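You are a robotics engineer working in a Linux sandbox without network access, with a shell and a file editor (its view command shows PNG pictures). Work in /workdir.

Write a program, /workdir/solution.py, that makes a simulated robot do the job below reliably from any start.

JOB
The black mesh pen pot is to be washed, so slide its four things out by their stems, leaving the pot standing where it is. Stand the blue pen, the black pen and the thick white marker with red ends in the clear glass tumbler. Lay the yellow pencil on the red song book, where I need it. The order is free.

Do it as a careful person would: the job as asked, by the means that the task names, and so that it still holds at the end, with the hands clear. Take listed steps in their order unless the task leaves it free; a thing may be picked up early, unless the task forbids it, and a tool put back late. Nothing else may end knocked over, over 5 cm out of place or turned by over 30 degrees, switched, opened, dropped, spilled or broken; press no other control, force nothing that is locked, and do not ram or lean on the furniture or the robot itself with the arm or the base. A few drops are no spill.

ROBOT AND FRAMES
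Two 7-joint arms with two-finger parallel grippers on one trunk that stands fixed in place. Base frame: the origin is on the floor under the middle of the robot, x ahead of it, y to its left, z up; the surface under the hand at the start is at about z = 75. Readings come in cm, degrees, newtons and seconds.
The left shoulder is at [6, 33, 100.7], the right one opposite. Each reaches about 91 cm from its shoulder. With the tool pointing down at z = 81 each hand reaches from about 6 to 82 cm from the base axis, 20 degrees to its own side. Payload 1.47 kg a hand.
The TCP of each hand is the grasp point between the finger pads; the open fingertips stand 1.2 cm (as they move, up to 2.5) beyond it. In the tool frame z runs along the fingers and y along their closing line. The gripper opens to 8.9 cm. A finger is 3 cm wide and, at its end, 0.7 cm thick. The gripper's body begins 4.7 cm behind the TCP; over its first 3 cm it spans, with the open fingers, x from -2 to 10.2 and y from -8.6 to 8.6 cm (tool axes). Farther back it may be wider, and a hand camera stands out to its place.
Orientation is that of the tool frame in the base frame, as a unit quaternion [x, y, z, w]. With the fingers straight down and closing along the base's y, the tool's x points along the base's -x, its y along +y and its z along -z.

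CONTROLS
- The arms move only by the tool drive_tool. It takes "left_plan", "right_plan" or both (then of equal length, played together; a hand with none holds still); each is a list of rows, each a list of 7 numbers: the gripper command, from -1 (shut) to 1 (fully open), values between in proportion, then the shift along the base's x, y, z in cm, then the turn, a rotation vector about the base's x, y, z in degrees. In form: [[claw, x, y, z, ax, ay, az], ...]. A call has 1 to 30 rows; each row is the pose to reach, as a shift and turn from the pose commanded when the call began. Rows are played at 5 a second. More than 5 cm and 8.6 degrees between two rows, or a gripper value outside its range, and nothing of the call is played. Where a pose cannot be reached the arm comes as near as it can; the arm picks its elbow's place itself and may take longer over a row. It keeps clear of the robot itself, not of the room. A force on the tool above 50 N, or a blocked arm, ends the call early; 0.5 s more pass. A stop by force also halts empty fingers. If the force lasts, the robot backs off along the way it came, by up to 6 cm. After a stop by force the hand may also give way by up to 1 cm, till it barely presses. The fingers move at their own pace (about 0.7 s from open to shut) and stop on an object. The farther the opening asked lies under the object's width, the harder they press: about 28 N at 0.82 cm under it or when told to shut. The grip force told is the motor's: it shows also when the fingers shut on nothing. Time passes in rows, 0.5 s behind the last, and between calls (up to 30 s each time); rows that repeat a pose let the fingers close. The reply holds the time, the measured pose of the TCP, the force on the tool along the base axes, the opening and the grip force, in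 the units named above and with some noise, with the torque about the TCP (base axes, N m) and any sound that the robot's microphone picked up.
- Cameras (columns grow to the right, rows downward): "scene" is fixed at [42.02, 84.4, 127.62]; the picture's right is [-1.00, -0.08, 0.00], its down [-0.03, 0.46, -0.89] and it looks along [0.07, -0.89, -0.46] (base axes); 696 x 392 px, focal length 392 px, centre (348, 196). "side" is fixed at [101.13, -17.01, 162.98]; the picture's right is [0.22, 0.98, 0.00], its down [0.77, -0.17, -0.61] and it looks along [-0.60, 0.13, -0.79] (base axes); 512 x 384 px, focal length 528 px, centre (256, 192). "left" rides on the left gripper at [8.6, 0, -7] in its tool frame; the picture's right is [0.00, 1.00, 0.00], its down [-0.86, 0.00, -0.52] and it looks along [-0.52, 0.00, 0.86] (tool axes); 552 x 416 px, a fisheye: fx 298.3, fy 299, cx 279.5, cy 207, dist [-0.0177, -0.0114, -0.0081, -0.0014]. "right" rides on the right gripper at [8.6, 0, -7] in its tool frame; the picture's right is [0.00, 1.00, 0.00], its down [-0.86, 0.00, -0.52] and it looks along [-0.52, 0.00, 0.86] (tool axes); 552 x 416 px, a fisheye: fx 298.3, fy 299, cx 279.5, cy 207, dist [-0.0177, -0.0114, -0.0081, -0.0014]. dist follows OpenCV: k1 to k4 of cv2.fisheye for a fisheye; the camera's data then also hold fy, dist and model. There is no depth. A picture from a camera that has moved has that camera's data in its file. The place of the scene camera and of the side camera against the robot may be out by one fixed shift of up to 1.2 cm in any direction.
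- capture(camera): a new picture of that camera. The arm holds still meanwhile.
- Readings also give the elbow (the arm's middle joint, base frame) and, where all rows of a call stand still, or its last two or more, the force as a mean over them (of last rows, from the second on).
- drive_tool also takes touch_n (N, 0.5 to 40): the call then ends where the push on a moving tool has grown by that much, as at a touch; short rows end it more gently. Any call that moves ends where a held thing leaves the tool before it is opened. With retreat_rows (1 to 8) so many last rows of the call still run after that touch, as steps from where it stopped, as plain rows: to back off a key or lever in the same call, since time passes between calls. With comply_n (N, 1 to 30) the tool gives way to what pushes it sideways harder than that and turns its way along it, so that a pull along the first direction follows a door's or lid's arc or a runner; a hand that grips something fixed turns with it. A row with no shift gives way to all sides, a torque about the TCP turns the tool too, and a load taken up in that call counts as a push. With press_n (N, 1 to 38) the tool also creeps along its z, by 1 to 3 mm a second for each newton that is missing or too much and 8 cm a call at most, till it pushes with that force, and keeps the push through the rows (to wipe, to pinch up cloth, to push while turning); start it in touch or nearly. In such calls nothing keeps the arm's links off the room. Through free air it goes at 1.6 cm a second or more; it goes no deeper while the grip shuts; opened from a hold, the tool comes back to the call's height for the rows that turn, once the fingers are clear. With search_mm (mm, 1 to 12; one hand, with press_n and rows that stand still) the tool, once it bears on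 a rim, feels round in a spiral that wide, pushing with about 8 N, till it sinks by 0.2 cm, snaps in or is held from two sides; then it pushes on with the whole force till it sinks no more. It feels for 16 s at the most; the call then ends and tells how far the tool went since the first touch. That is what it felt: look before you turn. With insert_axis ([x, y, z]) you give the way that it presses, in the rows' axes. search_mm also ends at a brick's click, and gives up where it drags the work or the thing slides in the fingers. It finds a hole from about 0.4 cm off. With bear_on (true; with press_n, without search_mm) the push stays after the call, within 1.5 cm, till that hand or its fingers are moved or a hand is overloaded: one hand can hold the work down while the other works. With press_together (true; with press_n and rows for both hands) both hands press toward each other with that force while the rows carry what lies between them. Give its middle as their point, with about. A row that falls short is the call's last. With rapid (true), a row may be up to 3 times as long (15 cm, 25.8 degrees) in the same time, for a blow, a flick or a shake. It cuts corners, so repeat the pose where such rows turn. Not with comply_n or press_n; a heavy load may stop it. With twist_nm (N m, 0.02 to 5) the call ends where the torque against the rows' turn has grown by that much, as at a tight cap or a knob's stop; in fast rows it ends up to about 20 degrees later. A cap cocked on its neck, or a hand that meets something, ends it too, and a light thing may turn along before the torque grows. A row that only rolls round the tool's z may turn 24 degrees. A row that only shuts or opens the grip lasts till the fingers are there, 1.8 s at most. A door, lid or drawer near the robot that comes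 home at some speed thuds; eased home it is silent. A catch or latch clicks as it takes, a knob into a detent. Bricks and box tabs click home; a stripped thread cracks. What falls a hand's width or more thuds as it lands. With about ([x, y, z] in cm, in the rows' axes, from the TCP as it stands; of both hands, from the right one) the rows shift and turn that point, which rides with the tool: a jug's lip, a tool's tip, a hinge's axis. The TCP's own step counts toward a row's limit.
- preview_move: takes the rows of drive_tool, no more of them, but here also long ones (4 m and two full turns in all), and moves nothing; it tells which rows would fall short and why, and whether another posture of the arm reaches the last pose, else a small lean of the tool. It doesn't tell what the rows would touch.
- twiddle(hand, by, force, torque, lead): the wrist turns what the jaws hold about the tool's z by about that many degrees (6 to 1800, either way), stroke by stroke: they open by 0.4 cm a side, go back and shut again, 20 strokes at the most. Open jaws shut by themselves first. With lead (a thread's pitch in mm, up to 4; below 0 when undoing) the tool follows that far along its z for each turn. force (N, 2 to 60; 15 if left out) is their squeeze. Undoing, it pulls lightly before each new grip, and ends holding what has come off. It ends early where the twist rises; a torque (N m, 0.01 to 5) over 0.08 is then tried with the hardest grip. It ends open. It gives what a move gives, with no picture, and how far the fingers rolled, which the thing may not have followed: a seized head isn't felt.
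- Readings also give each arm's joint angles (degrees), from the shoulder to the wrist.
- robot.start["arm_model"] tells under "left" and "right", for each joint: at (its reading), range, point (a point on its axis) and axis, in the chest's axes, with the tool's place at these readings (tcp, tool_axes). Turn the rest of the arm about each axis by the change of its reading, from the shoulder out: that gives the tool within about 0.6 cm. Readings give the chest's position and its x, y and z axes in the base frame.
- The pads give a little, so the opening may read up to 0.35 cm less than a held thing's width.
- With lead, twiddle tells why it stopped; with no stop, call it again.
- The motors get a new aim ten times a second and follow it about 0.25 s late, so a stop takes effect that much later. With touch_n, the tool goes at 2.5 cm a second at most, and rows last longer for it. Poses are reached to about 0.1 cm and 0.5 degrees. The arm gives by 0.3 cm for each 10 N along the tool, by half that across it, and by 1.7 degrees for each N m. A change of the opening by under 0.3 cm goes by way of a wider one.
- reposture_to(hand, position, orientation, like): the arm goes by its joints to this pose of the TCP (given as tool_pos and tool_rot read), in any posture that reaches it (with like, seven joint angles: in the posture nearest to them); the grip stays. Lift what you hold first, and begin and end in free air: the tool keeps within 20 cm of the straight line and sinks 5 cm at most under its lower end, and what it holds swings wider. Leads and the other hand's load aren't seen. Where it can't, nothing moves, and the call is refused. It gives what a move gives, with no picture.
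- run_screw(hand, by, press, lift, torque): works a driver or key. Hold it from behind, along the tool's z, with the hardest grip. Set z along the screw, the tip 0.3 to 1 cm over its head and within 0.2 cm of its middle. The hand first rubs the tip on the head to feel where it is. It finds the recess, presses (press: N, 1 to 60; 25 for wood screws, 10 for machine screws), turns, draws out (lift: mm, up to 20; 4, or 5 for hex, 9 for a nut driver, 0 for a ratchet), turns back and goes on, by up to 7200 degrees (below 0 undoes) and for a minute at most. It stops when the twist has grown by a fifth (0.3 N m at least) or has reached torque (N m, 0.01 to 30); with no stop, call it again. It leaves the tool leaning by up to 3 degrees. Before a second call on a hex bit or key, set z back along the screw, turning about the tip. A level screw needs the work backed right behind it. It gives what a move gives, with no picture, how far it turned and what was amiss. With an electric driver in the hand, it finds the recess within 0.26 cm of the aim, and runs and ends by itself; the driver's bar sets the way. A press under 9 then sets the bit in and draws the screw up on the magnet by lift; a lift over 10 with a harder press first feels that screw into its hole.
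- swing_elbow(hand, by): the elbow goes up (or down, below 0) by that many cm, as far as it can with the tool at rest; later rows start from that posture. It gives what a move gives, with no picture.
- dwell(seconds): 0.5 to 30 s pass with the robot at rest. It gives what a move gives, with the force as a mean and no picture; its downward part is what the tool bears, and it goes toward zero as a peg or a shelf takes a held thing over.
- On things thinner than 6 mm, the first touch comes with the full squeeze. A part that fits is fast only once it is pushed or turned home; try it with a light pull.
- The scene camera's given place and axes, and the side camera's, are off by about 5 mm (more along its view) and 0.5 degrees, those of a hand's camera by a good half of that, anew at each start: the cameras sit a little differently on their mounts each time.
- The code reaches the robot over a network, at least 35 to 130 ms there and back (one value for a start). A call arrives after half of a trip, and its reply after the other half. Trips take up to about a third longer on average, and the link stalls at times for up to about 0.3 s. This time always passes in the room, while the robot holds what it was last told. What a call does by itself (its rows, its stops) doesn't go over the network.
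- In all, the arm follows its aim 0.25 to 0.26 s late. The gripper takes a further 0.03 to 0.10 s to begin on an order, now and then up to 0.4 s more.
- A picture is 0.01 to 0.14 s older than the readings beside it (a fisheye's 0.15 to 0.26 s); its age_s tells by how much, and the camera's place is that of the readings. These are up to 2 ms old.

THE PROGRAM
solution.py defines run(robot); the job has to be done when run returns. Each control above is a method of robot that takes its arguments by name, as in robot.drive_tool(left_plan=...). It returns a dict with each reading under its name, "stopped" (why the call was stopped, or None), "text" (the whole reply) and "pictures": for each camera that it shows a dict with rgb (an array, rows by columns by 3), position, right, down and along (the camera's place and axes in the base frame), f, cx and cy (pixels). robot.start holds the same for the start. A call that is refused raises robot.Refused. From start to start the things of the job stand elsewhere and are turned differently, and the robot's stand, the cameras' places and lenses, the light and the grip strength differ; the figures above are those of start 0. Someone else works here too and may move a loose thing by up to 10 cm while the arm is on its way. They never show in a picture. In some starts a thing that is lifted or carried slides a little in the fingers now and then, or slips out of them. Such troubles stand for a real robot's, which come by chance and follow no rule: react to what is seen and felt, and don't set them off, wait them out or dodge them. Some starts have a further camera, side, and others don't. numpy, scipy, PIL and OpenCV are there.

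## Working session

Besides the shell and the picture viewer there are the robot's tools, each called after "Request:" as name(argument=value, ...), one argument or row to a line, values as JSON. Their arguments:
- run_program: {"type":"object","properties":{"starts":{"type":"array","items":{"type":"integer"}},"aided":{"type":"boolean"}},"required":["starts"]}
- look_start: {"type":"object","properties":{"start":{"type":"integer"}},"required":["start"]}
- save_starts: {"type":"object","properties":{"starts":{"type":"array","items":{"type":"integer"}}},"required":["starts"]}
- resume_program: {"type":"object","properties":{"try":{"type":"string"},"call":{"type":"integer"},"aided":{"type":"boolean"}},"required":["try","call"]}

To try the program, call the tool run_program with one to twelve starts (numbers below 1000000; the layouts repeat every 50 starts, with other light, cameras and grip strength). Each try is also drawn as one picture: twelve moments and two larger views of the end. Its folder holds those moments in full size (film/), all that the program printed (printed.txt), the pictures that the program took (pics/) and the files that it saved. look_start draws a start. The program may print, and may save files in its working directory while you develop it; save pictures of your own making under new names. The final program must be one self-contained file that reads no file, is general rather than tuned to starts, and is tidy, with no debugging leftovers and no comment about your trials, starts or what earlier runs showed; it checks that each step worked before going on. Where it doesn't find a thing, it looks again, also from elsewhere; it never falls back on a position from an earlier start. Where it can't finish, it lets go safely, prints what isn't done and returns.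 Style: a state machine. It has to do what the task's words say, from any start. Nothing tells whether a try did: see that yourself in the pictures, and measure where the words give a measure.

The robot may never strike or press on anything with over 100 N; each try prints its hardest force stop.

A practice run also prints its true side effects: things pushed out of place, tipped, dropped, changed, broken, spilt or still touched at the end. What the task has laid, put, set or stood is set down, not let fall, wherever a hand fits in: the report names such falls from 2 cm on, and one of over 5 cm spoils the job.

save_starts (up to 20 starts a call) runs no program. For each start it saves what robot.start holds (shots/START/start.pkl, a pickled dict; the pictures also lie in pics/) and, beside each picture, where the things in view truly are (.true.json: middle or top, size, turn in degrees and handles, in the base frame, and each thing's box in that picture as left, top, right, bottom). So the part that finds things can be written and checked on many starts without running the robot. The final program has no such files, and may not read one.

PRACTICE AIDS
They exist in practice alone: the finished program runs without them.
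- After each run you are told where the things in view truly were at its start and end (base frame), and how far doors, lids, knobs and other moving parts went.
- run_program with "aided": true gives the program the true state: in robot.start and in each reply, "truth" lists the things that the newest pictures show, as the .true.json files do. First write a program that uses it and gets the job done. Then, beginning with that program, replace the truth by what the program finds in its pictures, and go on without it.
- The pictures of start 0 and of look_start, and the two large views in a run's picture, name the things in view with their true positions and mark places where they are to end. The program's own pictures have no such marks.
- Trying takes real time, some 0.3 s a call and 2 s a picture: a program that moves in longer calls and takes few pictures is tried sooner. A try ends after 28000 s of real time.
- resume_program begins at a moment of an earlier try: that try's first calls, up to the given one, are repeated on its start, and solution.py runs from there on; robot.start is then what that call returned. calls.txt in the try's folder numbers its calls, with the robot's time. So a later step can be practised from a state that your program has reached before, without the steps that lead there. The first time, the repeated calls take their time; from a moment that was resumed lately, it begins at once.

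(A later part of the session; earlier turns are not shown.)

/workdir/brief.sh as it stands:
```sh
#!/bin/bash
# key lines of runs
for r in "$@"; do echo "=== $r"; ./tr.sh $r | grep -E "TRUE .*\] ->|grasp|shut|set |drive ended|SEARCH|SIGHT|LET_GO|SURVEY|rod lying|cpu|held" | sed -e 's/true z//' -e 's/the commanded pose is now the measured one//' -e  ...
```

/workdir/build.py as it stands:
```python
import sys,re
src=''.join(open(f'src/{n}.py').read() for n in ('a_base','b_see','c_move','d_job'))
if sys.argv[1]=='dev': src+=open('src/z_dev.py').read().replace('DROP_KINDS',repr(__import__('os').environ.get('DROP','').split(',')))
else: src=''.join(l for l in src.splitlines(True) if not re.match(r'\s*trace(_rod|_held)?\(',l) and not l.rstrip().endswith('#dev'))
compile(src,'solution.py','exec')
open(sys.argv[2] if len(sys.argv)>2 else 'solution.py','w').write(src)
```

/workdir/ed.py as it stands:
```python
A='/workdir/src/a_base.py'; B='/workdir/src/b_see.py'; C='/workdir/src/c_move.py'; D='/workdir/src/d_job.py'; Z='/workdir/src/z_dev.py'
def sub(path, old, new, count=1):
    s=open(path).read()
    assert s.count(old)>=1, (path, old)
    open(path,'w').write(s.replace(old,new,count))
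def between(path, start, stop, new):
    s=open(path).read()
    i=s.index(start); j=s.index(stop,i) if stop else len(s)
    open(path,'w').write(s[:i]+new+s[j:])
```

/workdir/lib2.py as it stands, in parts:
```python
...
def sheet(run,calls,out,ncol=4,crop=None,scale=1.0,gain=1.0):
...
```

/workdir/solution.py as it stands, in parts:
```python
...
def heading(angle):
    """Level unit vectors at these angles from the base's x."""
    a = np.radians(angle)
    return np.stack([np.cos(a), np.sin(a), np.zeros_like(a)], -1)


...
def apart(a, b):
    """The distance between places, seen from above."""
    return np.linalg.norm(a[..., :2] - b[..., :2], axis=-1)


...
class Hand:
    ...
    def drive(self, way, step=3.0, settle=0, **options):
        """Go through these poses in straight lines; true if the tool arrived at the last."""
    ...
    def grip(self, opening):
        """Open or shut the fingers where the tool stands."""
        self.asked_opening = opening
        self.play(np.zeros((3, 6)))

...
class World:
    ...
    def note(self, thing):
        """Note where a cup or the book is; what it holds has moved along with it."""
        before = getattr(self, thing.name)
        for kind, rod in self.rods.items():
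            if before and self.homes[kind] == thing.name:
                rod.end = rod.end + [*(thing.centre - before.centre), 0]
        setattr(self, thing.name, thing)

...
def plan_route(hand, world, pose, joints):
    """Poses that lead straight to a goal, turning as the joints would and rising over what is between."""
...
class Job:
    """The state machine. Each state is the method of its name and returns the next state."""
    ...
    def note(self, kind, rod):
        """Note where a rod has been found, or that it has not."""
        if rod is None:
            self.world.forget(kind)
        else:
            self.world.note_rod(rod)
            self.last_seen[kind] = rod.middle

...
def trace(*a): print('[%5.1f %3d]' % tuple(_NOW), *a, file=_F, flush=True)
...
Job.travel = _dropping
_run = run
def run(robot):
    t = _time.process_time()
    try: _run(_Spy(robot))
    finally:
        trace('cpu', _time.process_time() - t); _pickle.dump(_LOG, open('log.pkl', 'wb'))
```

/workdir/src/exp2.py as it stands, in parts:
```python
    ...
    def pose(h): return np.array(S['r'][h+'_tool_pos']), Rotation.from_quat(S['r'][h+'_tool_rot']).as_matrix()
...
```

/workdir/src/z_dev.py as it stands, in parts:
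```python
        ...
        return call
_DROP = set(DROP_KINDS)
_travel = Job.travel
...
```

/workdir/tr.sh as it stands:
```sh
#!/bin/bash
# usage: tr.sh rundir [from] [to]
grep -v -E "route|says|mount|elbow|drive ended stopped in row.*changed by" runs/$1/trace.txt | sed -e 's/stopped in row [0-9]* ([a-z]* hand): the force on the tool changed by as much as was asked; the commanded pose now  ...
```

```bash
cd /workdir && python3 - <<'EOF'
from ed import *
between(Z,'_DROP = set(DROP_KINDS)','_run = run','''_OPT = dict(o.split('=') for o in DEV_OPTIONS if o)
_RNG = [None]; _DONE = set(); _BLIND = [0]
def _chance(key, name):
    if key in _DONE: return False
    _DONE.add(key)
    return _RNG[0].random() < float(_OPT.get(name, 0))
_travel = Job.travel
def _dropping(self, hand, pose, joints):
    if hand.held is not None and _chance(('drop', self.kind), 'drop'):
        way = plan_route(hand, self.world, pose, joints)
        hand.drive(way[:int(len(way) * _RNG[0].uniform(0.1, 0.9)) + 1], step=2.2)
        trace('REHEARSED DROP', hand.pose[0]); print('(rehearsed drop)')
        hand.grip(3.0); hand.grip(0.0)
        return False
    return _travel(self, hand, pose, joints)
Job.travel = _dropping
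def _mislead(self, name):
    thing = getattr(self.world, name)
    while True:
        centre = thing.centre + heading(_RNG[0].uniform(0, 360))[:2] * _RNG[0].uniform(2, 10)
        if all(apart(centre, c.centre) > 10 for c in self.world.cups if c.name != name): break
    trace('REHEARSED MISBELIEF', name, thing.centre, '->', centre, 'blind', _BLIND[0]); print('(rehearsed misbelief)')
    self.world.note(replace(thing, centre=centre))
_grasp, _carry, _there, _trials = Job.grasp, Job.carry, still_there, grasp_trials
def _grasp2(self):
    if self.world.homes[self.kind] == 'pot' and _chance(('pot', self.kind), 'movepot'):
        _BLIND[0] = int(_RNG[0].random() < 0.3); _mislead(self, 'pot')
    return _grasp(self)
def _carry2(self):
    if _chance(('goal', self.kind), 'move'):
        _BLIND[0] = int(_RNG[0].random() < 0.4); _mislead(self, self.goal)
    return _carry(self)
def still_there(view, thing):
    if _BLIND[0]: _BLIND[0] = 0; return True
    return _there(view, thing)
def grasp_trials(rod, standing):
    rows = list(_trials(rod, standing))
    return [r for r in rows if standing or 'slant' not in _OPT or abs(r[2]) <= float(_OPT['slant'])]
Job.grasp, Job.carry = _grasp2, _carry2
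''')
sub(Z,"    t = _time.process_time()\n","    t = _time.process_time(); _RNG[0] = np.random.default_rng(int(robot.start['pictures']['left']['rgb'].sum()))\n")
sub('build.py',"replace('DROP_KINDS',repr(__import__('os').environ.get('DROP','').split(',')))","replace('DEV_OPTIONS',repr(sys.argv[2:]))")
sub('build.py',"open(sys.argv[2] if len(sys.argv)>2 else 'solution.py','w')","open(sys.argv[2] if len(sys.argv)>2 and sys.argv[1]!='dev' else 'solution.py','w')")
sub('brief.sh','"TRUE .*\\] ->|','"REHEARSED|TRUE .*\\] ->|')
EOF
python3 build.py dev move=0.5 movepot=0.3 drop=0.25 slant=47
```

```text
(no output)
```

Request:
run_program(
  starts=[50,51,53,55,56,58],
  aided=true,
)

```text
start 50: the program ran to its end; ended at 857 s after 475 calls; force stops 0; side effects: pen pot pen1 on the floor; picture: runs/012_start50/film.png
truly, at the start (base frame, cm): pencil middle [62.8, 3.4, 83.9], turned 151.0 degrees; song book middle [48.2, 27.4, 75.7], turned -52.0 degrees; pen middle [59.9, 2.2, 82.5], turned 92.0 degrees; tumbler middle [56.1, -29.0, 79.6], turned 59.0 degrees; marker pen middle [60.2, 6.6, 82.1], turned 17.0 degrees; pen middle [62.5, 6.3, 82.5], turned -154.0 degrees; pen pot middle [60.0, 5.0, 79.9], turned -90.0 degrees
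truly, at the end (base frame, cm): pencil middle [48.7, 27.7, 76.8], turned -134.0 degrees; song book middle [48.2, 27.4, 75.7], turned -52.0 degrees; pen middle [28.5, -5.9, 0.5], turned 28.0 degrees; tumbler middle [56.1, -29.0, 79.6], turned 59.0 degrees; marker pen middle [53.7, -28.0, 83.0], turned -19.0 degrees; pen middle [56.5, -30.1, 81.9], turned 94.0 degrees
truly, parts that move: highest b key turns from 0 (shut) to 3 (open) degrees: -0 at the start, -0 to -0 on the way, -0 at the end; top c key turns from 0 (shut) to 3 (open) degrees: -0 at the start, -0 to -0 on the way, -0 at the end; highest a key turns from 0 (shut) to 3 (open) degrees: -0 at the start, -0 to -0 on the way, -0 at the end; highest a sharp key turns from 0 (shut) to 3 (open) degrees: -0 at the start, -0 to -0 on the way, -0 at the end; highest g key turns from 0 (shut) to 3 (open) degrees: -0 at the start, -0 to -0 on the way, -0 at the end; highest g sharp key turns from 0 (shut) to 3 (open) degrees: -0 at the start, -0 to -0 on the way, -0 at the end; highest f key turns from 0 (shut) to 3 (open) degrees: -0 at the start, -0 to -0 on the way, -0 at the end; highest f sharp key turns from 0 (shut) to 3 (open) degrees: -0 at the start, -0 to -0 on the way, -0 at the end
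(rehearsed misbelief)
(rehearsed misbelief)
(rehearsed misbelief)
(rehearsed drop)
The blue pen slipped out of the fingers.
(rehearsed misbelief)
(rehearsed misbelief)
Not done: the blue pen was not brought to the tumbler.

start 51: the program ran to its end; ended at 736 s after 374 calls; force stops 0; side effects: none; picture: runs/012_start51/film.png
truly, at the start (base frame, cm): pencil middle [62.8, -1.6, 83.9], turned 151.0 degrees; song book middle [50.7, 31.3, 75.7], turned -93.0 degrees; pen middle [59.9, -2.8, 82.5], turned 92.0 degrees; tumbler middle [61.6, -42.2, 79.6], turned -17.0 degrees; marker pen middle [60.2, 1.7, 82.1], turned 17.0 degrees; pen middle [62.5, 1.3, 82.5], turned -154.0 degrees; pen pot middle [60.0, 0.0, 79.9], turned -90.0 degrees
truly, at the end (base frame, cm): pencil middle [51.0, 31.2, 76.8], turned 126.0 degrees; song book middle [50.7, 31.3, 75.7], turned -93.0 degrees; pen middle [60.2, -39.6, 83.2], turned 130.0 degrees; tumbler middle [61.7, -42.3, 79.6], turned -16.0 degrees; marker pen middle [64.2, -41.5, 82.9], turned -167.0 degrees; pen middle [60.1, -44.0, 82.7], turned 45.0 degrees
truly, parts that move: highest b key turns from 0 (shut) to 3 (open) degrees: -0 at the start, -0 to -0 on the way, -0 at the end; highest a key turns from 0 (shut) to 3 (open) degrees: -0 at the start, -0 to -0 on the way, -0 at the end; top c key turns from 0 (shut) to 3 (open) degrees: -0 at the start, -0 to -0 on the way, -0 at the end; highest g key turns from 0 (shut) to 3 (open) degrees: -0 at the start, -0 to -0 on the way, -0 at the end; highest a sharp key turns from 0 (shut) to 3 (open) degrees: -0 at the start, -0 to -0 on the way, -0 at the end; highest f key turns from 0 (shut) to 3 (open) degrees: -0 at the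 start, -0 to -0 on the way, -0 at the end; highest g sharp key turns from 0 (shut) to 3 (open) degrees: -0 at the start, -0 to -0 on the way, -0 at the end; highest e key turns from 0 (shut) to 3 (open) degrees: -0 at the start, -0 to -0 on the way, -0 at the end
(rehearsed misbelief)
(rehearsed misbelief)
(rehearsed drop)
The blue pen slipped out of the fingers.
The blue pen slipped out of the fingers.
(rehearsed misbelief)
(rehearsed misbelief)
The black pen slipped out of the fingers.
(rehearsed misbelief)
The blue pen slipped out of the fingers.
Done: the three pens stand in the tumbler and the pencil lies on the book.

start 53: the program ran to its end; ended at 479 s after 258 calls; force stops 0; side effects: none; picture: runs/012_start53/film.png
truly, at the start (base frame, cm): pencil middle [62.8, -6.6, 83.9], turned 151.0 degrees; song book middle [46.1, 37.5, 75.7], turned -85.0 degrees; pen middle [59.9, -7.8, 82.5], turned 92.0 degrees; tumbler middle [54.4, -40.7, 79.6], turned -54.0 degrees; marker pen middle [60.2, -3.4, 82.1], turned 17.0 degrees; pen middle [62.5, -3.7, 82.5], turned -154.0 degrees; pen pot middle [60.0, -5.0, 79.9], turned -90.0 degrees
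truly, at the end (base frame, cm): pencil middle [46.2, 37.2, 76.8], turned 134.0 degrees; song book middle [46.1, 37.5, 75.7], turned -85.0 degrees; pen middle [57.0, -39.6, 83.2], turned -161.0 degrees; tumbler middle [54.4, -40.7, 79.6], turned -54.0 degrees; marker pen middle [52.6, -38.9, 82.9], turned -33.0 degrees; pen middle [56.1, -43.2, 83.0], turned 136.0 degrees
truly, parts that move: highest a key turns from 0 (shut) to 3 (open) degrees: -0 at the start, -0 to -0 on the way, -0 at the end; highest b key turns from 0 (shut) to 3 (open) degrees: -0 at the start, -0 to -0 on the way, -0 at the end; highest g key turns from 0 (shut) to 3 (open) degrees: -0 at the start, -0 to -0 on the way, -0 at the end; highest f key turns from 0 (shut) to 3 (open) degrees: -0 at the start, -0 to -0 on the way, -0 at the end; top c key turns from 0 (shut) to 3 (open) degrees: -0 at the start, -0 to -0 on the way, -0 at the end; highest e key turns from 0 (shut) to 3 (open) degrees: -0 at the start, -0 to -0 on the way, -0 at the end; highest a sharp key turns from 0 (shut) to 3 (open) degrees: -0 at the start, -0 to -0 on the way, -0 at the end; highest g sharp key turns from 0 (shut) to 3 (open) degrees: -0 at the start, -0 to -0 on the way, -0 at the end
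(rehearsed misbelief)
(rehearsed misbelief)
Done: the three pens stand in the tumbler and the pencil lies on the book.

start 55: the program ran to its end; ended at 466 s after 253 calls; force stops 0; side effects: none; picture: runs/012_start55/film.png
truly, at the start (base frame, cm): pencil middle [62.8, -1.6, 83.9], turned 151.0 degrees; song book middle [48.7, 29.5, 75.7], turned 148.0 degrees; pen middle [59.9, -2.8, 82.5], turned 92.0 degrees; tumbler middle [56.5, -13.7, 79.6], turned 34.0 degrees; marker pen middle [60.2, 1.6, 82.1], turned 17.0 degrees; pen middle [62.5, 1.3, 82.5], turned -154.0 degrees; pen pot middle [60.0, 0.0, 79.9], turned -90.0 degrees
truly, at the end (base frame, cm): pencil middle [48.4, 29.3, 76.8], turned 60.0 degrees; song book middle [48.7, 29.5, 75.7], turned 148.0 degrees; pen middle [58.4, -11.7, 83.1], turned -135.0 degrees; tumbler middle [56.5, -13.7, 79.6], turned 34.0 degrees; marker pen middle [55.8, -16.0, 82.9], turned 79.0 degrees; pen middle [54.5, -11.6, 83.1], turned -51.0 degrees
truly, parts that move: highest b key turns from 0 (shut) to 3 (open) degrees: -0 at the start, -0 to -0 on the way, -0 at the end; highest a key turns from 0 (shut) to 3 (open) degrees: -0 at the start, -0 to -0 on the way, -0 at the end; top c key turns from 0 (shut) to 3 (open) degrees: -0 at the start, -0 to -0 on the way, -0 at the end; highest g key turns from 0 (shut) to 3 (open) degrees: -0 at the start, -0 to -0 on the way, -0 at the end; highest a sharp key turns from 0 (shut) to 3 (open) degrees: -0 at the start, -0 to -0 on the way, -0 at the end; highest f key turns from 0 (shut) to 3 (open) degrees: -0 at the start, -0 to -0 on the way, -0 at the end; highest g sharp key turns from 0 (shut) to 3 (open) degrees: -0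 at the start, -0 to -0 on the way, -0 at the end; highest e key turns from 0 (shut) to 3 (open) degrees: -0 at the start, -0 to -0 on the way, -0 at the end
(rehearsed misbelief)
(rehearsed drop)
The marker slipped out of the fingers.
(rehearsed misbelief)
Done: the three pens stand in the tumbler and the pencil lies on the book.

start 56: the program ran to its end; ended at 632 s after 342 calls; force stops 0; side effects: none; picture: runs/012_start56/film.png
truly, at the start (base frame, cm): pencil middle [62.8, -1.6, 83.9], turned 151.0 degrees; song book middle [46.0, 33.3, 75.7], turned -66.0 degrees; pen middle [59.9, -2.8, 82.5], turned 92.0 degrees; tumbler middle [62.5, -32.5, 79.6], turned 172.0 degrees; marker pen middle [60.2, 1.6, 82.1], turned 17.0 degrees; pen middle [62.5, 1.3, 82.5], turned -154.0 degrees
truly, at the end (base frame, cm): pencil middle [45.9, 33.7, 76.8], turned -114.0 degrees; song book middle [46.0, 33.3, 75.7], turned -66.0 degrees; pen middle [61.8, -19.0, 75.6], turned 98.0 degrees; tumbler middle [62.5, -32.5, 79.6], turned 172.0 degrees; marker pen middle [64.6, -33.8, 83.0], turned 155.0 degrees; pen middle [59.8, -33.8, 83.2], turned 34.0 degrees
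truly, parts that move: highest b key turns from 0 (shut) to 3 (open) degrees: -0 at the start, -0 to -0 on the way, -0 at the end; highest a key turns from 0 (shut) to 3 (open) degrees: -0 at the start, -0 to -0 on the way, -0 at the end; top c key turns from 0 (shut) to 3 (open) degrees: -0 at the start, -0 to -0 on the way, -0 at the end; highest g key turns from 0 (shut) to 3 (open) degrees: -0 at the start, -0 to -0 on the way, -0 at the end; highest a sharp key turns from 0 (shut) to 3 (open) degrees: -0 at the start, -0 to -0 on the way, -0 at the end; highest f key turns from 0 (shut) to 3 (open) degrees: -0 at the start, -0 to -0 on the way, -0 at the end; highest g sharp key turns from 0 (shut) to 3 (open) degrees: -0 at the start, -0 to -0 on the way, -0 at the end; highest e key turns from 0 (shut) to 3 (open) degrees: -0 at the start, -0 to -0 on the way, -0 at the end
(rehearsed misbelief)
(rehearsed misbelief)
(rehearsed misbelief)
(rehearsed drop)
The blue pen slipped out of the fingers.
(rehearsed misbelief)
The pencil slipped out of the fingers.
(rehearsed misbelief)
Not done: the blue pen was not brought to the tumbler.
Not done properly: the pencil is at the book, but it fell there.

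start 58: the program ran to its end; ended at 548 s after 289 calls; force stops 0; side effects: none; picture: runs/012_start58/film.png
truly, at the start (base frame, cm): pencil middle [62.8, -1.6, 83.9], turned 151.0 degrees; song book middle [47.8, 22.1, 75.7], turned 12.0 degrees; pen middle [59.9, -2.8, 82.5], turned 92.0 degrees; tumbler middle [61.9, -21.7, 79.6], turned 27.0 degrees; marker pen middle [60.2, 1.6, 82.1], turned 17.0 degrees; pen middle [62.5, 1.3, 82.5], turned -154.0 degrees; pen pot middle [60.0, 0.0, 79.9], turned -90.0 degrees
truly, at the end (base frame, cm): pencil middle [48.0, 21.4, 76.8], turned 94.0 degrees; song book middle [47.8, 22.1, 75.7], turned 12.0 degrees; pen middle [59.2, -23.0, 83.1], turned 32.0 degrees; tumbler middle [61.9, -21.7, 79.6], turned 27.0 degrees; marker pen middle [64.2, -22.6, 83.0], turned 161.0 degrees; pen middle [61.2, -18.9, 83.2], turned -74.0 degrees
truly, parts that move: highest b key turns from 0 (shut) to 3 (open) degrees: -0 at the start, -0 to -0 on the way, -0 at the end; highest a key turns from 0 (shut) to 3 (open) degrees: -0 at the start, -0 to -0 on the way, -0 at the end; top c key turns from 0 (shut) to 3 (open) degrees: -0 at the start, -0 to -0 on the way, -0 at the end; highest g key turns from 0 (shut) to 3 (open) degrees: -0 at the start, -0 to -0 on the way, -0 at the end; highest a sharp key turns from 0 (shut) to 3 (open) degrees: -0 at the start, -0 to -0 on the way, -0 at the end; highest f key turns from 0 (shut) to 3 (open) degrees: -0 at the start, -0 to -0 on the way, -0 at the end; highest g sharp key turns from 0 (shut) to 3 (open) degrees: -0 at the start, -0 to -0 on the way, -0 at the end; highest e key turns from 0 (shut) to 3 (open) degrees: -0 at the start, -0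 to -0 on the way, -0 at the end
(rehearsed misbelief)
(rehearsed misbelief)
(rehearsed misbelief)
(rehearsed drop)
The blue pen slipped out of the fingers.
(rehearsed misbelief)
(rehearsed drop)
The pencil slipped out of the fingers.
(rehearsed misbelief)
Done: the three pens stand in the tumbler and the pencil lies on the book.
```

```bash
cd /workdir; ./brief.sh 012_start50 | cut -c1-150 | head -32;  ./brief.sh 012_start56 | cut -c1-150
```

```text
=== 012_start50
[ 0.0 0] ## SURVEY None
[ 78.2 48] grasp marker right roll 90 slant 12 dist 1.5 across -0.6 hold 2.03 room 0.53
[ 92.3 53] shut 1.68 [-0.04 -0.03 0.15]
[ 95.5 54] REHEARSED MISBELIEF tumbler [ 56.01 -28.98] -> [ 50.68 -27.13] blind 1
[ 99.3 56] held slide -0.3 score 0.52 at0 0.52 w 1.68 ERR [-0.13 0.02 -0.07] [88.2, 102.0] yaw -163.0 tilt 83
[102.0 57] set TOUCH [0.12 0.08 8.26] w 1.68
[103.3 59] ## SIGHT_GOAL marker
[107.3 63] held slide 0.1 score 0.57 at0 0.57 w 1.68 ERR [-0.05 -0.11 -0.08] [88.2, 101.9] yaw 178.0 tilt 80
[107.3 63] ## SIGHT_GOAL marker
[111.1 67] held slide 0.2 score 0.59 at0 0.58 w 1.68 ERR [-0.07 -0.09 -0.06] [88.1, 101.9] yaw -151.0 tilt 81
[111.1 67] ## SIGHT_GOAL marker
[120.3 75] held slide 0.1 score 0.55 at0 0.54 w 1.68 ERR [-0.07 -0.05 -0.07] [87.9, 101.6] yaw -165.0 tilt 81
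[120.3 75] ## SIGHT_GOAL marker
[127.6 81] ## LET_GO marker
[132.4 83] held slide 0.0 score 0.56 at0 0.56 w 1.68 ERR [-0.13 -0.08 -0.01] [88.3, 101.9] yaw 12.0 tilt 92
[140.5 85] set TOUCH [ 0.02 -0.08 0.04] w 1.68
[162.6 102] REHEARSED MISBELIEF pot [59.87 5. ] -> [65.43 0.47] blind 0
[162.6 102] grasp blue pen right roll 135 slant 36 dist 2.0 across 0.6 hold 2.29 room 0.57
[211.7 131] grasp blue pen right roll 120 slant 12 dist 2.0 across 0.0 hold 2.51 room 0.46
[225.1 136] shut 1.19 [ 0.01 -0.1 0.03]
[228.1 137] REHEARSED MISBELIEF tumbler [18.8 -6.51] -> [16.29 -8.4 ] blind 1
[232.7 138] REHEARSED DROP [ 36.48 -3.3 105.24]
[235.7 140] ## SEARCH blue pen
[250.2 148] rod lying 4 blue pen score -0.14 mid [22.83 -6.13 75.9 ] axis [ 0.49 -0.87 -0.05] ERR [-38.87 -10.43 -5.6 ] [75.1, 87.8] yaw 88.0 tilt 59
[276.9 164] rod lying 6 blue pen score -0.07 mid [39.69 22.77 75.5 ] axis [ 0.61 -0.79 0. ] ERR [-22.01 18.47 -6. ] [75.1, 87.8] yaw 88.0 tilt 59
[314.4 189] ## SURVEY blue pen
[387.2 232] grasp pencil left roll 75 slant 55 dist 1.0 across -0.5 hold 1.51 room 0.15
[405.8 237] shut 0.79 [ 0.05 -0.09 -0. ]
[415.2 240] held slide -0.9 score 0.63 at0 0.63 w 0.79 ERR [-0.13 -0.21 -0.07] [89.1, 90.7] yaw -134.0 tilt 153
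[422.6 242] set TOUCH [ 0.02 -0.08 -0.02] w 0.79
[440.6 254] rod lying 4 blue pen score -0.10 mid [31.69 14.95 75.51] axis [-0. -1. 0.] ERR [-30.01 10.75 -5.89] [75.1, 87.8] yaw 87.0 tilt 59
=== 012_start56
[ 0.0 0] ## SURVEY None
[ 79.5 49] REHEARSED MISBELIEF pot [59.86 0.12] -> [62.66 8.26] blind 0
[ 79.5 49] grasp marker right roll 90 slant 24 dist 1.5 across -0.6 hold 2.09 room 0.54
[121.3 76] grasp marker right roll 90 slant 0 dist 2.0 across -0.6 hold 2.50 room 0.65
[134.6 80] shut 1.69 [0. 0.06 0.08]
[137.8 81] REHEARSED MISBELIEF tumbler [ 62.46 -32.49] -> [ 65.88 -37.94] blind 1
[142.3 83] held slide -0.1 score 0.41 at0 0.41 w 1.69 ERR [-0.14 0.01 0.01] [88.0, 101.8] yaw -117.0 tilt 87
[150.9 85] set TOUCH [-0.02 -0. -0.88] w 1.69
[153.4 87] ## SIGHT_GOAL marker
[156.1 91] held slide 0.0 score 0.41 at0 0.41 w 1.69 ERR [-0.13 0.02 0.08] [88.0, 101.7] yaw 149.0 tilt 82
[163.2 93] set TOUCH [ 0.04 -0.07 0.33] w 1.69
[201.2 121] grasp blue pen right roll 30 slant 12 dist 2.0 across -0.6 hold 2.48 room 1.00
[222.2 127] shut 1.01 [-0.02 0.03 -0.12]
[225.2 128] REHEARSED MISBELIEF tumbler [ 62.43 -32.46] -> [ 59.65 -29.9 ] blind 0
[227.1 129] REHEARSED DROP [ 59.79 -12.52 101.32]
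[230.0 131] ## SEARCH blue pen
[243.4 139] rod lying 4 blue pen score 0.70 mid [ 61.73 -19.02 75.6 ] axis [-0.14 0.99 -0.01] ERR [-0.07 -0.02 0. ] [74.8, 76.4] yaw 98.0 tilt 126
[243.4 139] no grasp blue pen right best -inf 1.0
[243.4 139] no grasp blue pen left best -inf 1.0
[243.4 139] no grasp blue pen right best -inf 1.0
[243.4 139] no grasp blue pen left best -inf 1.0
[267.3 154] REHEARSED MISBELIEF pot [60.05 0.08] -> [65.96 6.33] blind 0
[267.3 154] grasp pencil left roll 120 slant 65 dist 2.5 across -0.5 hold 2.37 room 0.90
[313.1 183] grasp pencil left roll 210 slant 65 dist 2.5 across 0.5 hold 2.44 room 1.00
[324.7 187] shut 0.73 [ 0.16 -0.04 0.06]
[332.1 189] drive ended stopped in row 14 (left hand): the held thing left the tool; [49.06 39.7 91.17] goal [49.12 39.89 91.3 ] [ -0.7 9.1 -17.3 1
[333.5 190] ## SEARCH pencil
[347.4 198] rod lying 4 pencil score 0.36 mid [45.89 33.06 76.45] axis [ 0.41 0.91 -0.01] ERR [-0.01 -0.64 -0.35] [76.4, 77.2] yaw -114.0 tilt 180
[347.4 198] no grasp pencil left best -inf 0.9999999999999999
[347.4 198] no grasp pencil right best -inf 0.9999999999999999
[375.4 212] REHEARSED MISBELIEF pot [59.85 0.02] -> [58.9 -4.89] blind 0
[375.4 212] grasp black pen right roll 180 slant 24 dist 0.5 across -0.6 hold 1.10 room 0.93
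[420.3 238] grasp black pen right roll 180 slant 24 dist 0.5 across -0.6 hold 1.10 room 1.00
[434.9 243] shut 1.22 [-0.02 0.02 -0.1 ]
[441.0 246] held slide 1.3 score 0.50 at0 0.42 w 1.22 ERR [-0.18 -0.28 0.35] [88.0, 102.1] yaw 43.0 tilt 103
[441.0 246] ## SIGHT_GOAL black pen
[445.1 250] held slide 0.5 score 0.51 at0 0.46 w 1.22 ERR [-0.04 -0.31 0.37] [87.8, 101.9] yaw 46.0 tilt 103
[451.8 252] set TOUCH [-0.05 0.04 0.61] w 1.22
[488.8 276] rod lying 4 blue pen score 0.72 mid [ 61.75 -18.96 75.5 ] axis [-0.14 0.99 0. ] ERR [-0.05 0.04 -0.1 ] [74.8, 76.4] yaw 98.0 tilt 126
[488.8 276] no grasp blue pen right best -inf 1.0
[488.8 276] no grasp blue pen left best -inf 1.0
[488.8 276] no grasp blue pen right best -inf 1.0
[488.8 276] no grasp blue pen left best -inf 1.0
[508.9 287] rod lying 4 pencil score 0.35 mid [46.07 33.4 76.4 ] axis [-0.41 -0.91 0.01] ERR [ 0.17 -0.3 -0.4 ] [76.4, 77.2] yaw -114.0 tilt 180
[508.9 287] no grasp pencil left best -inf 0.9999999999999999
[508.9 287] no grasp pencil right best -inf 0.9999999999999999
[534.3 297] rod lying 4 blue pen score 0.71 mid [ 61.76 -18.94 75.68] axis [-0.13 0.99 -0.02] ERR [-0.04 0.06 0.08] [74.8, 76.4] yaw 98.0 tilt 126
[534.3 297] no grasp blue pen right best -inf 1.0
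[534.3 297] no grasp blue pen left best -inf 1.0
[534.3 297] no grasp blue pen right best -inf 1.0
[534.3 297] no grasp blue pen left best -inf 1.0
[559.5 308] rod lying 4 pencil score 0.35 mid [45.94 33.34 76.48] axis [-0.4 -0.91 -0.02] ERR [ 0.04 -0.36 -0.32] [76.4, 77.2] yaw -114.0 tilt 180
[559.5 308] grasp pencil left roll 180 slant 36 dist 3.5 across 0.0 hold 0.03 room 1.00
[589.2 321] rod lying 4 blue pen score 0.73 mid [ 62.34 -23.2 75.67] axis [ 0.14 -0.99 0.02] ERR [ 0.54 -4.2 0.07] [74.8, 76.4] yaw 98.0 tilt 126
[589.2 321] no grasp blue pen right best -inf 1.0
[589.2 321] no grasp blue pen left best -inf 1.0
[589.2 321] no grasp blue pen right best -inf 1.0
[589.2 321] no grasp blue pen left best -inf 1.0
[614.5 332] rod lying 4 pencil score 0.35 mid [45.92 33.11 76.4 ] axis [ 0.42 0.91 -0.01] ERR [ 0.02 -0.59 -0.4 ] [76.4, 77.2] yaw -114.0 tilt 180
[614.5 332] no grasp pencil left best -inf 0.9999999999999999
[614.5 332] no grasp pencil right best -inf 0.9999999999999999
[629.3 341] rod lying 4 pencil score 0.34 mid [46.05 33.39 76.41] axis [-0.41 -0.91 0. ] ERR [ 0.15 -0.31 -0.39] [76.4, 77.2] yaw -114.0 tilt 180
[632.1 342] cpu 45.949206747999995
```

```bash
cd /workdir && ./tr.sh 012_start50 | awk -F'[][]' '{split($2,a," "); if (a[1]>95 && a[1]<133) print}' | grep -v -E "held|set down" | cut -c1-150; python3 -c "
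from lib2 import *
sheet('012_start50',[58,61,63,65,67,69,71,73],'v/s50.png',4,scale=0.68,gain=1.2)
sheet('012_start56',[315,317,319,321],'v/s56.png',4,crop=(180,100,380,320),scale=1.8,gain=1.3)
"
```

```text
[ 95.5  54] ## CARRY marker
[ 95.5  54] REHEARSED MISBELIEF tumbler [ 56.01 -28.98] -> [ 50.68 -27.13] blind 1
[ 99.3  56] ## SET_DOWN marker
[102.0  57]    set TOUCH [0.12 0.08 8.26] w 1.68
[102.0  58]    there? tumbler 0.06 shown 1.00 True
[103.3  59] ## SIGHT_GOAL marker
[104.9  61]    there? tumbler 0.11 shown 0.63 True
[104.9  61] cup tumbler 1 [ 34.3  -13.63] score 0.40 floor 0.19 wood 0.72 second 0.35
[104.9  61]    there? tumbler 0.42 shown 0.40 True
[104.9  61] ## CARRY marker
[107.3  63]    there? tumbler 0.02 shown 1.00 True
[107.3  63] ## SIGHT_GOAL marker
[108.8  65]    there? tumbler 0.08 shown 0.61 True
[108.8  65] cup tumbler 1 [18.8  -6.51] score 0.23 floor -0.13 wood 0.38 second 0.18
[108.8  65]    there? tumbler 0.36 shown 0.60 True
[108.8  65] ## CARRY marker
[111.1  67]    there? tumbler 0.02 shown 1.00 True
[111.1  67] ## SIGHT_GOAL marker
[112.8  69]    there? tumbler 0.09 shown 0.59 True
[112.8  69] cup tumbler 1 [25.8  -6.01] score 0.10 floor -0.17 wood 0.52 second 0.08
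[115.3  71]    there? tumbler 0.05 shown 0.70 True
[115.3  71] cup tumbler 1 [17.3  -7.13] score 0.06 floor 0.15 wood 0.36 second 0.05
[118.1  73]    there? tumbler 0.02 shown 0.78 True
[118.1  73] cup tumbler 1 [26.55  6.62] score 0.07 floor 0.00 wood 0.95 second 0.06
[118.1  73] ## CARRY marker
[120.3  75]    there? tumbler 0.02 shown 1.00 True
[120.3  75] ## SIGHT_GOAL marker
[122.0  77]    there? tumbler 0.07 shown 0.62 True
[122.0  77] cup tumbler 1 [24.05 -9.13] score 0.08 floor 0.18 wood 0.45 second 0.07
[124.9  79]    there? tumbler 0.06 shown 0.70 True
[124.9  79] cup tumbler 1 [17.43 -7.38] score 0.06 floor 0.16 wood 0.36 second 0.05
[127.6  81]    there? tumbler 0.01 shown 0.78 True
[127.6  81] cup tumbler 1 [27.93  6.62] score 0.07 floor -0.00 wood 0.95 second 0.06
[127.6  81] ## CARRY marker
[127.6  81] ## LET_GO marker
[127.6  81] ## CARRY marker
[132.4  83]    there? pot 0.38 shown 1.00 True
[132.4  83] ## SET_DOWN marker
```

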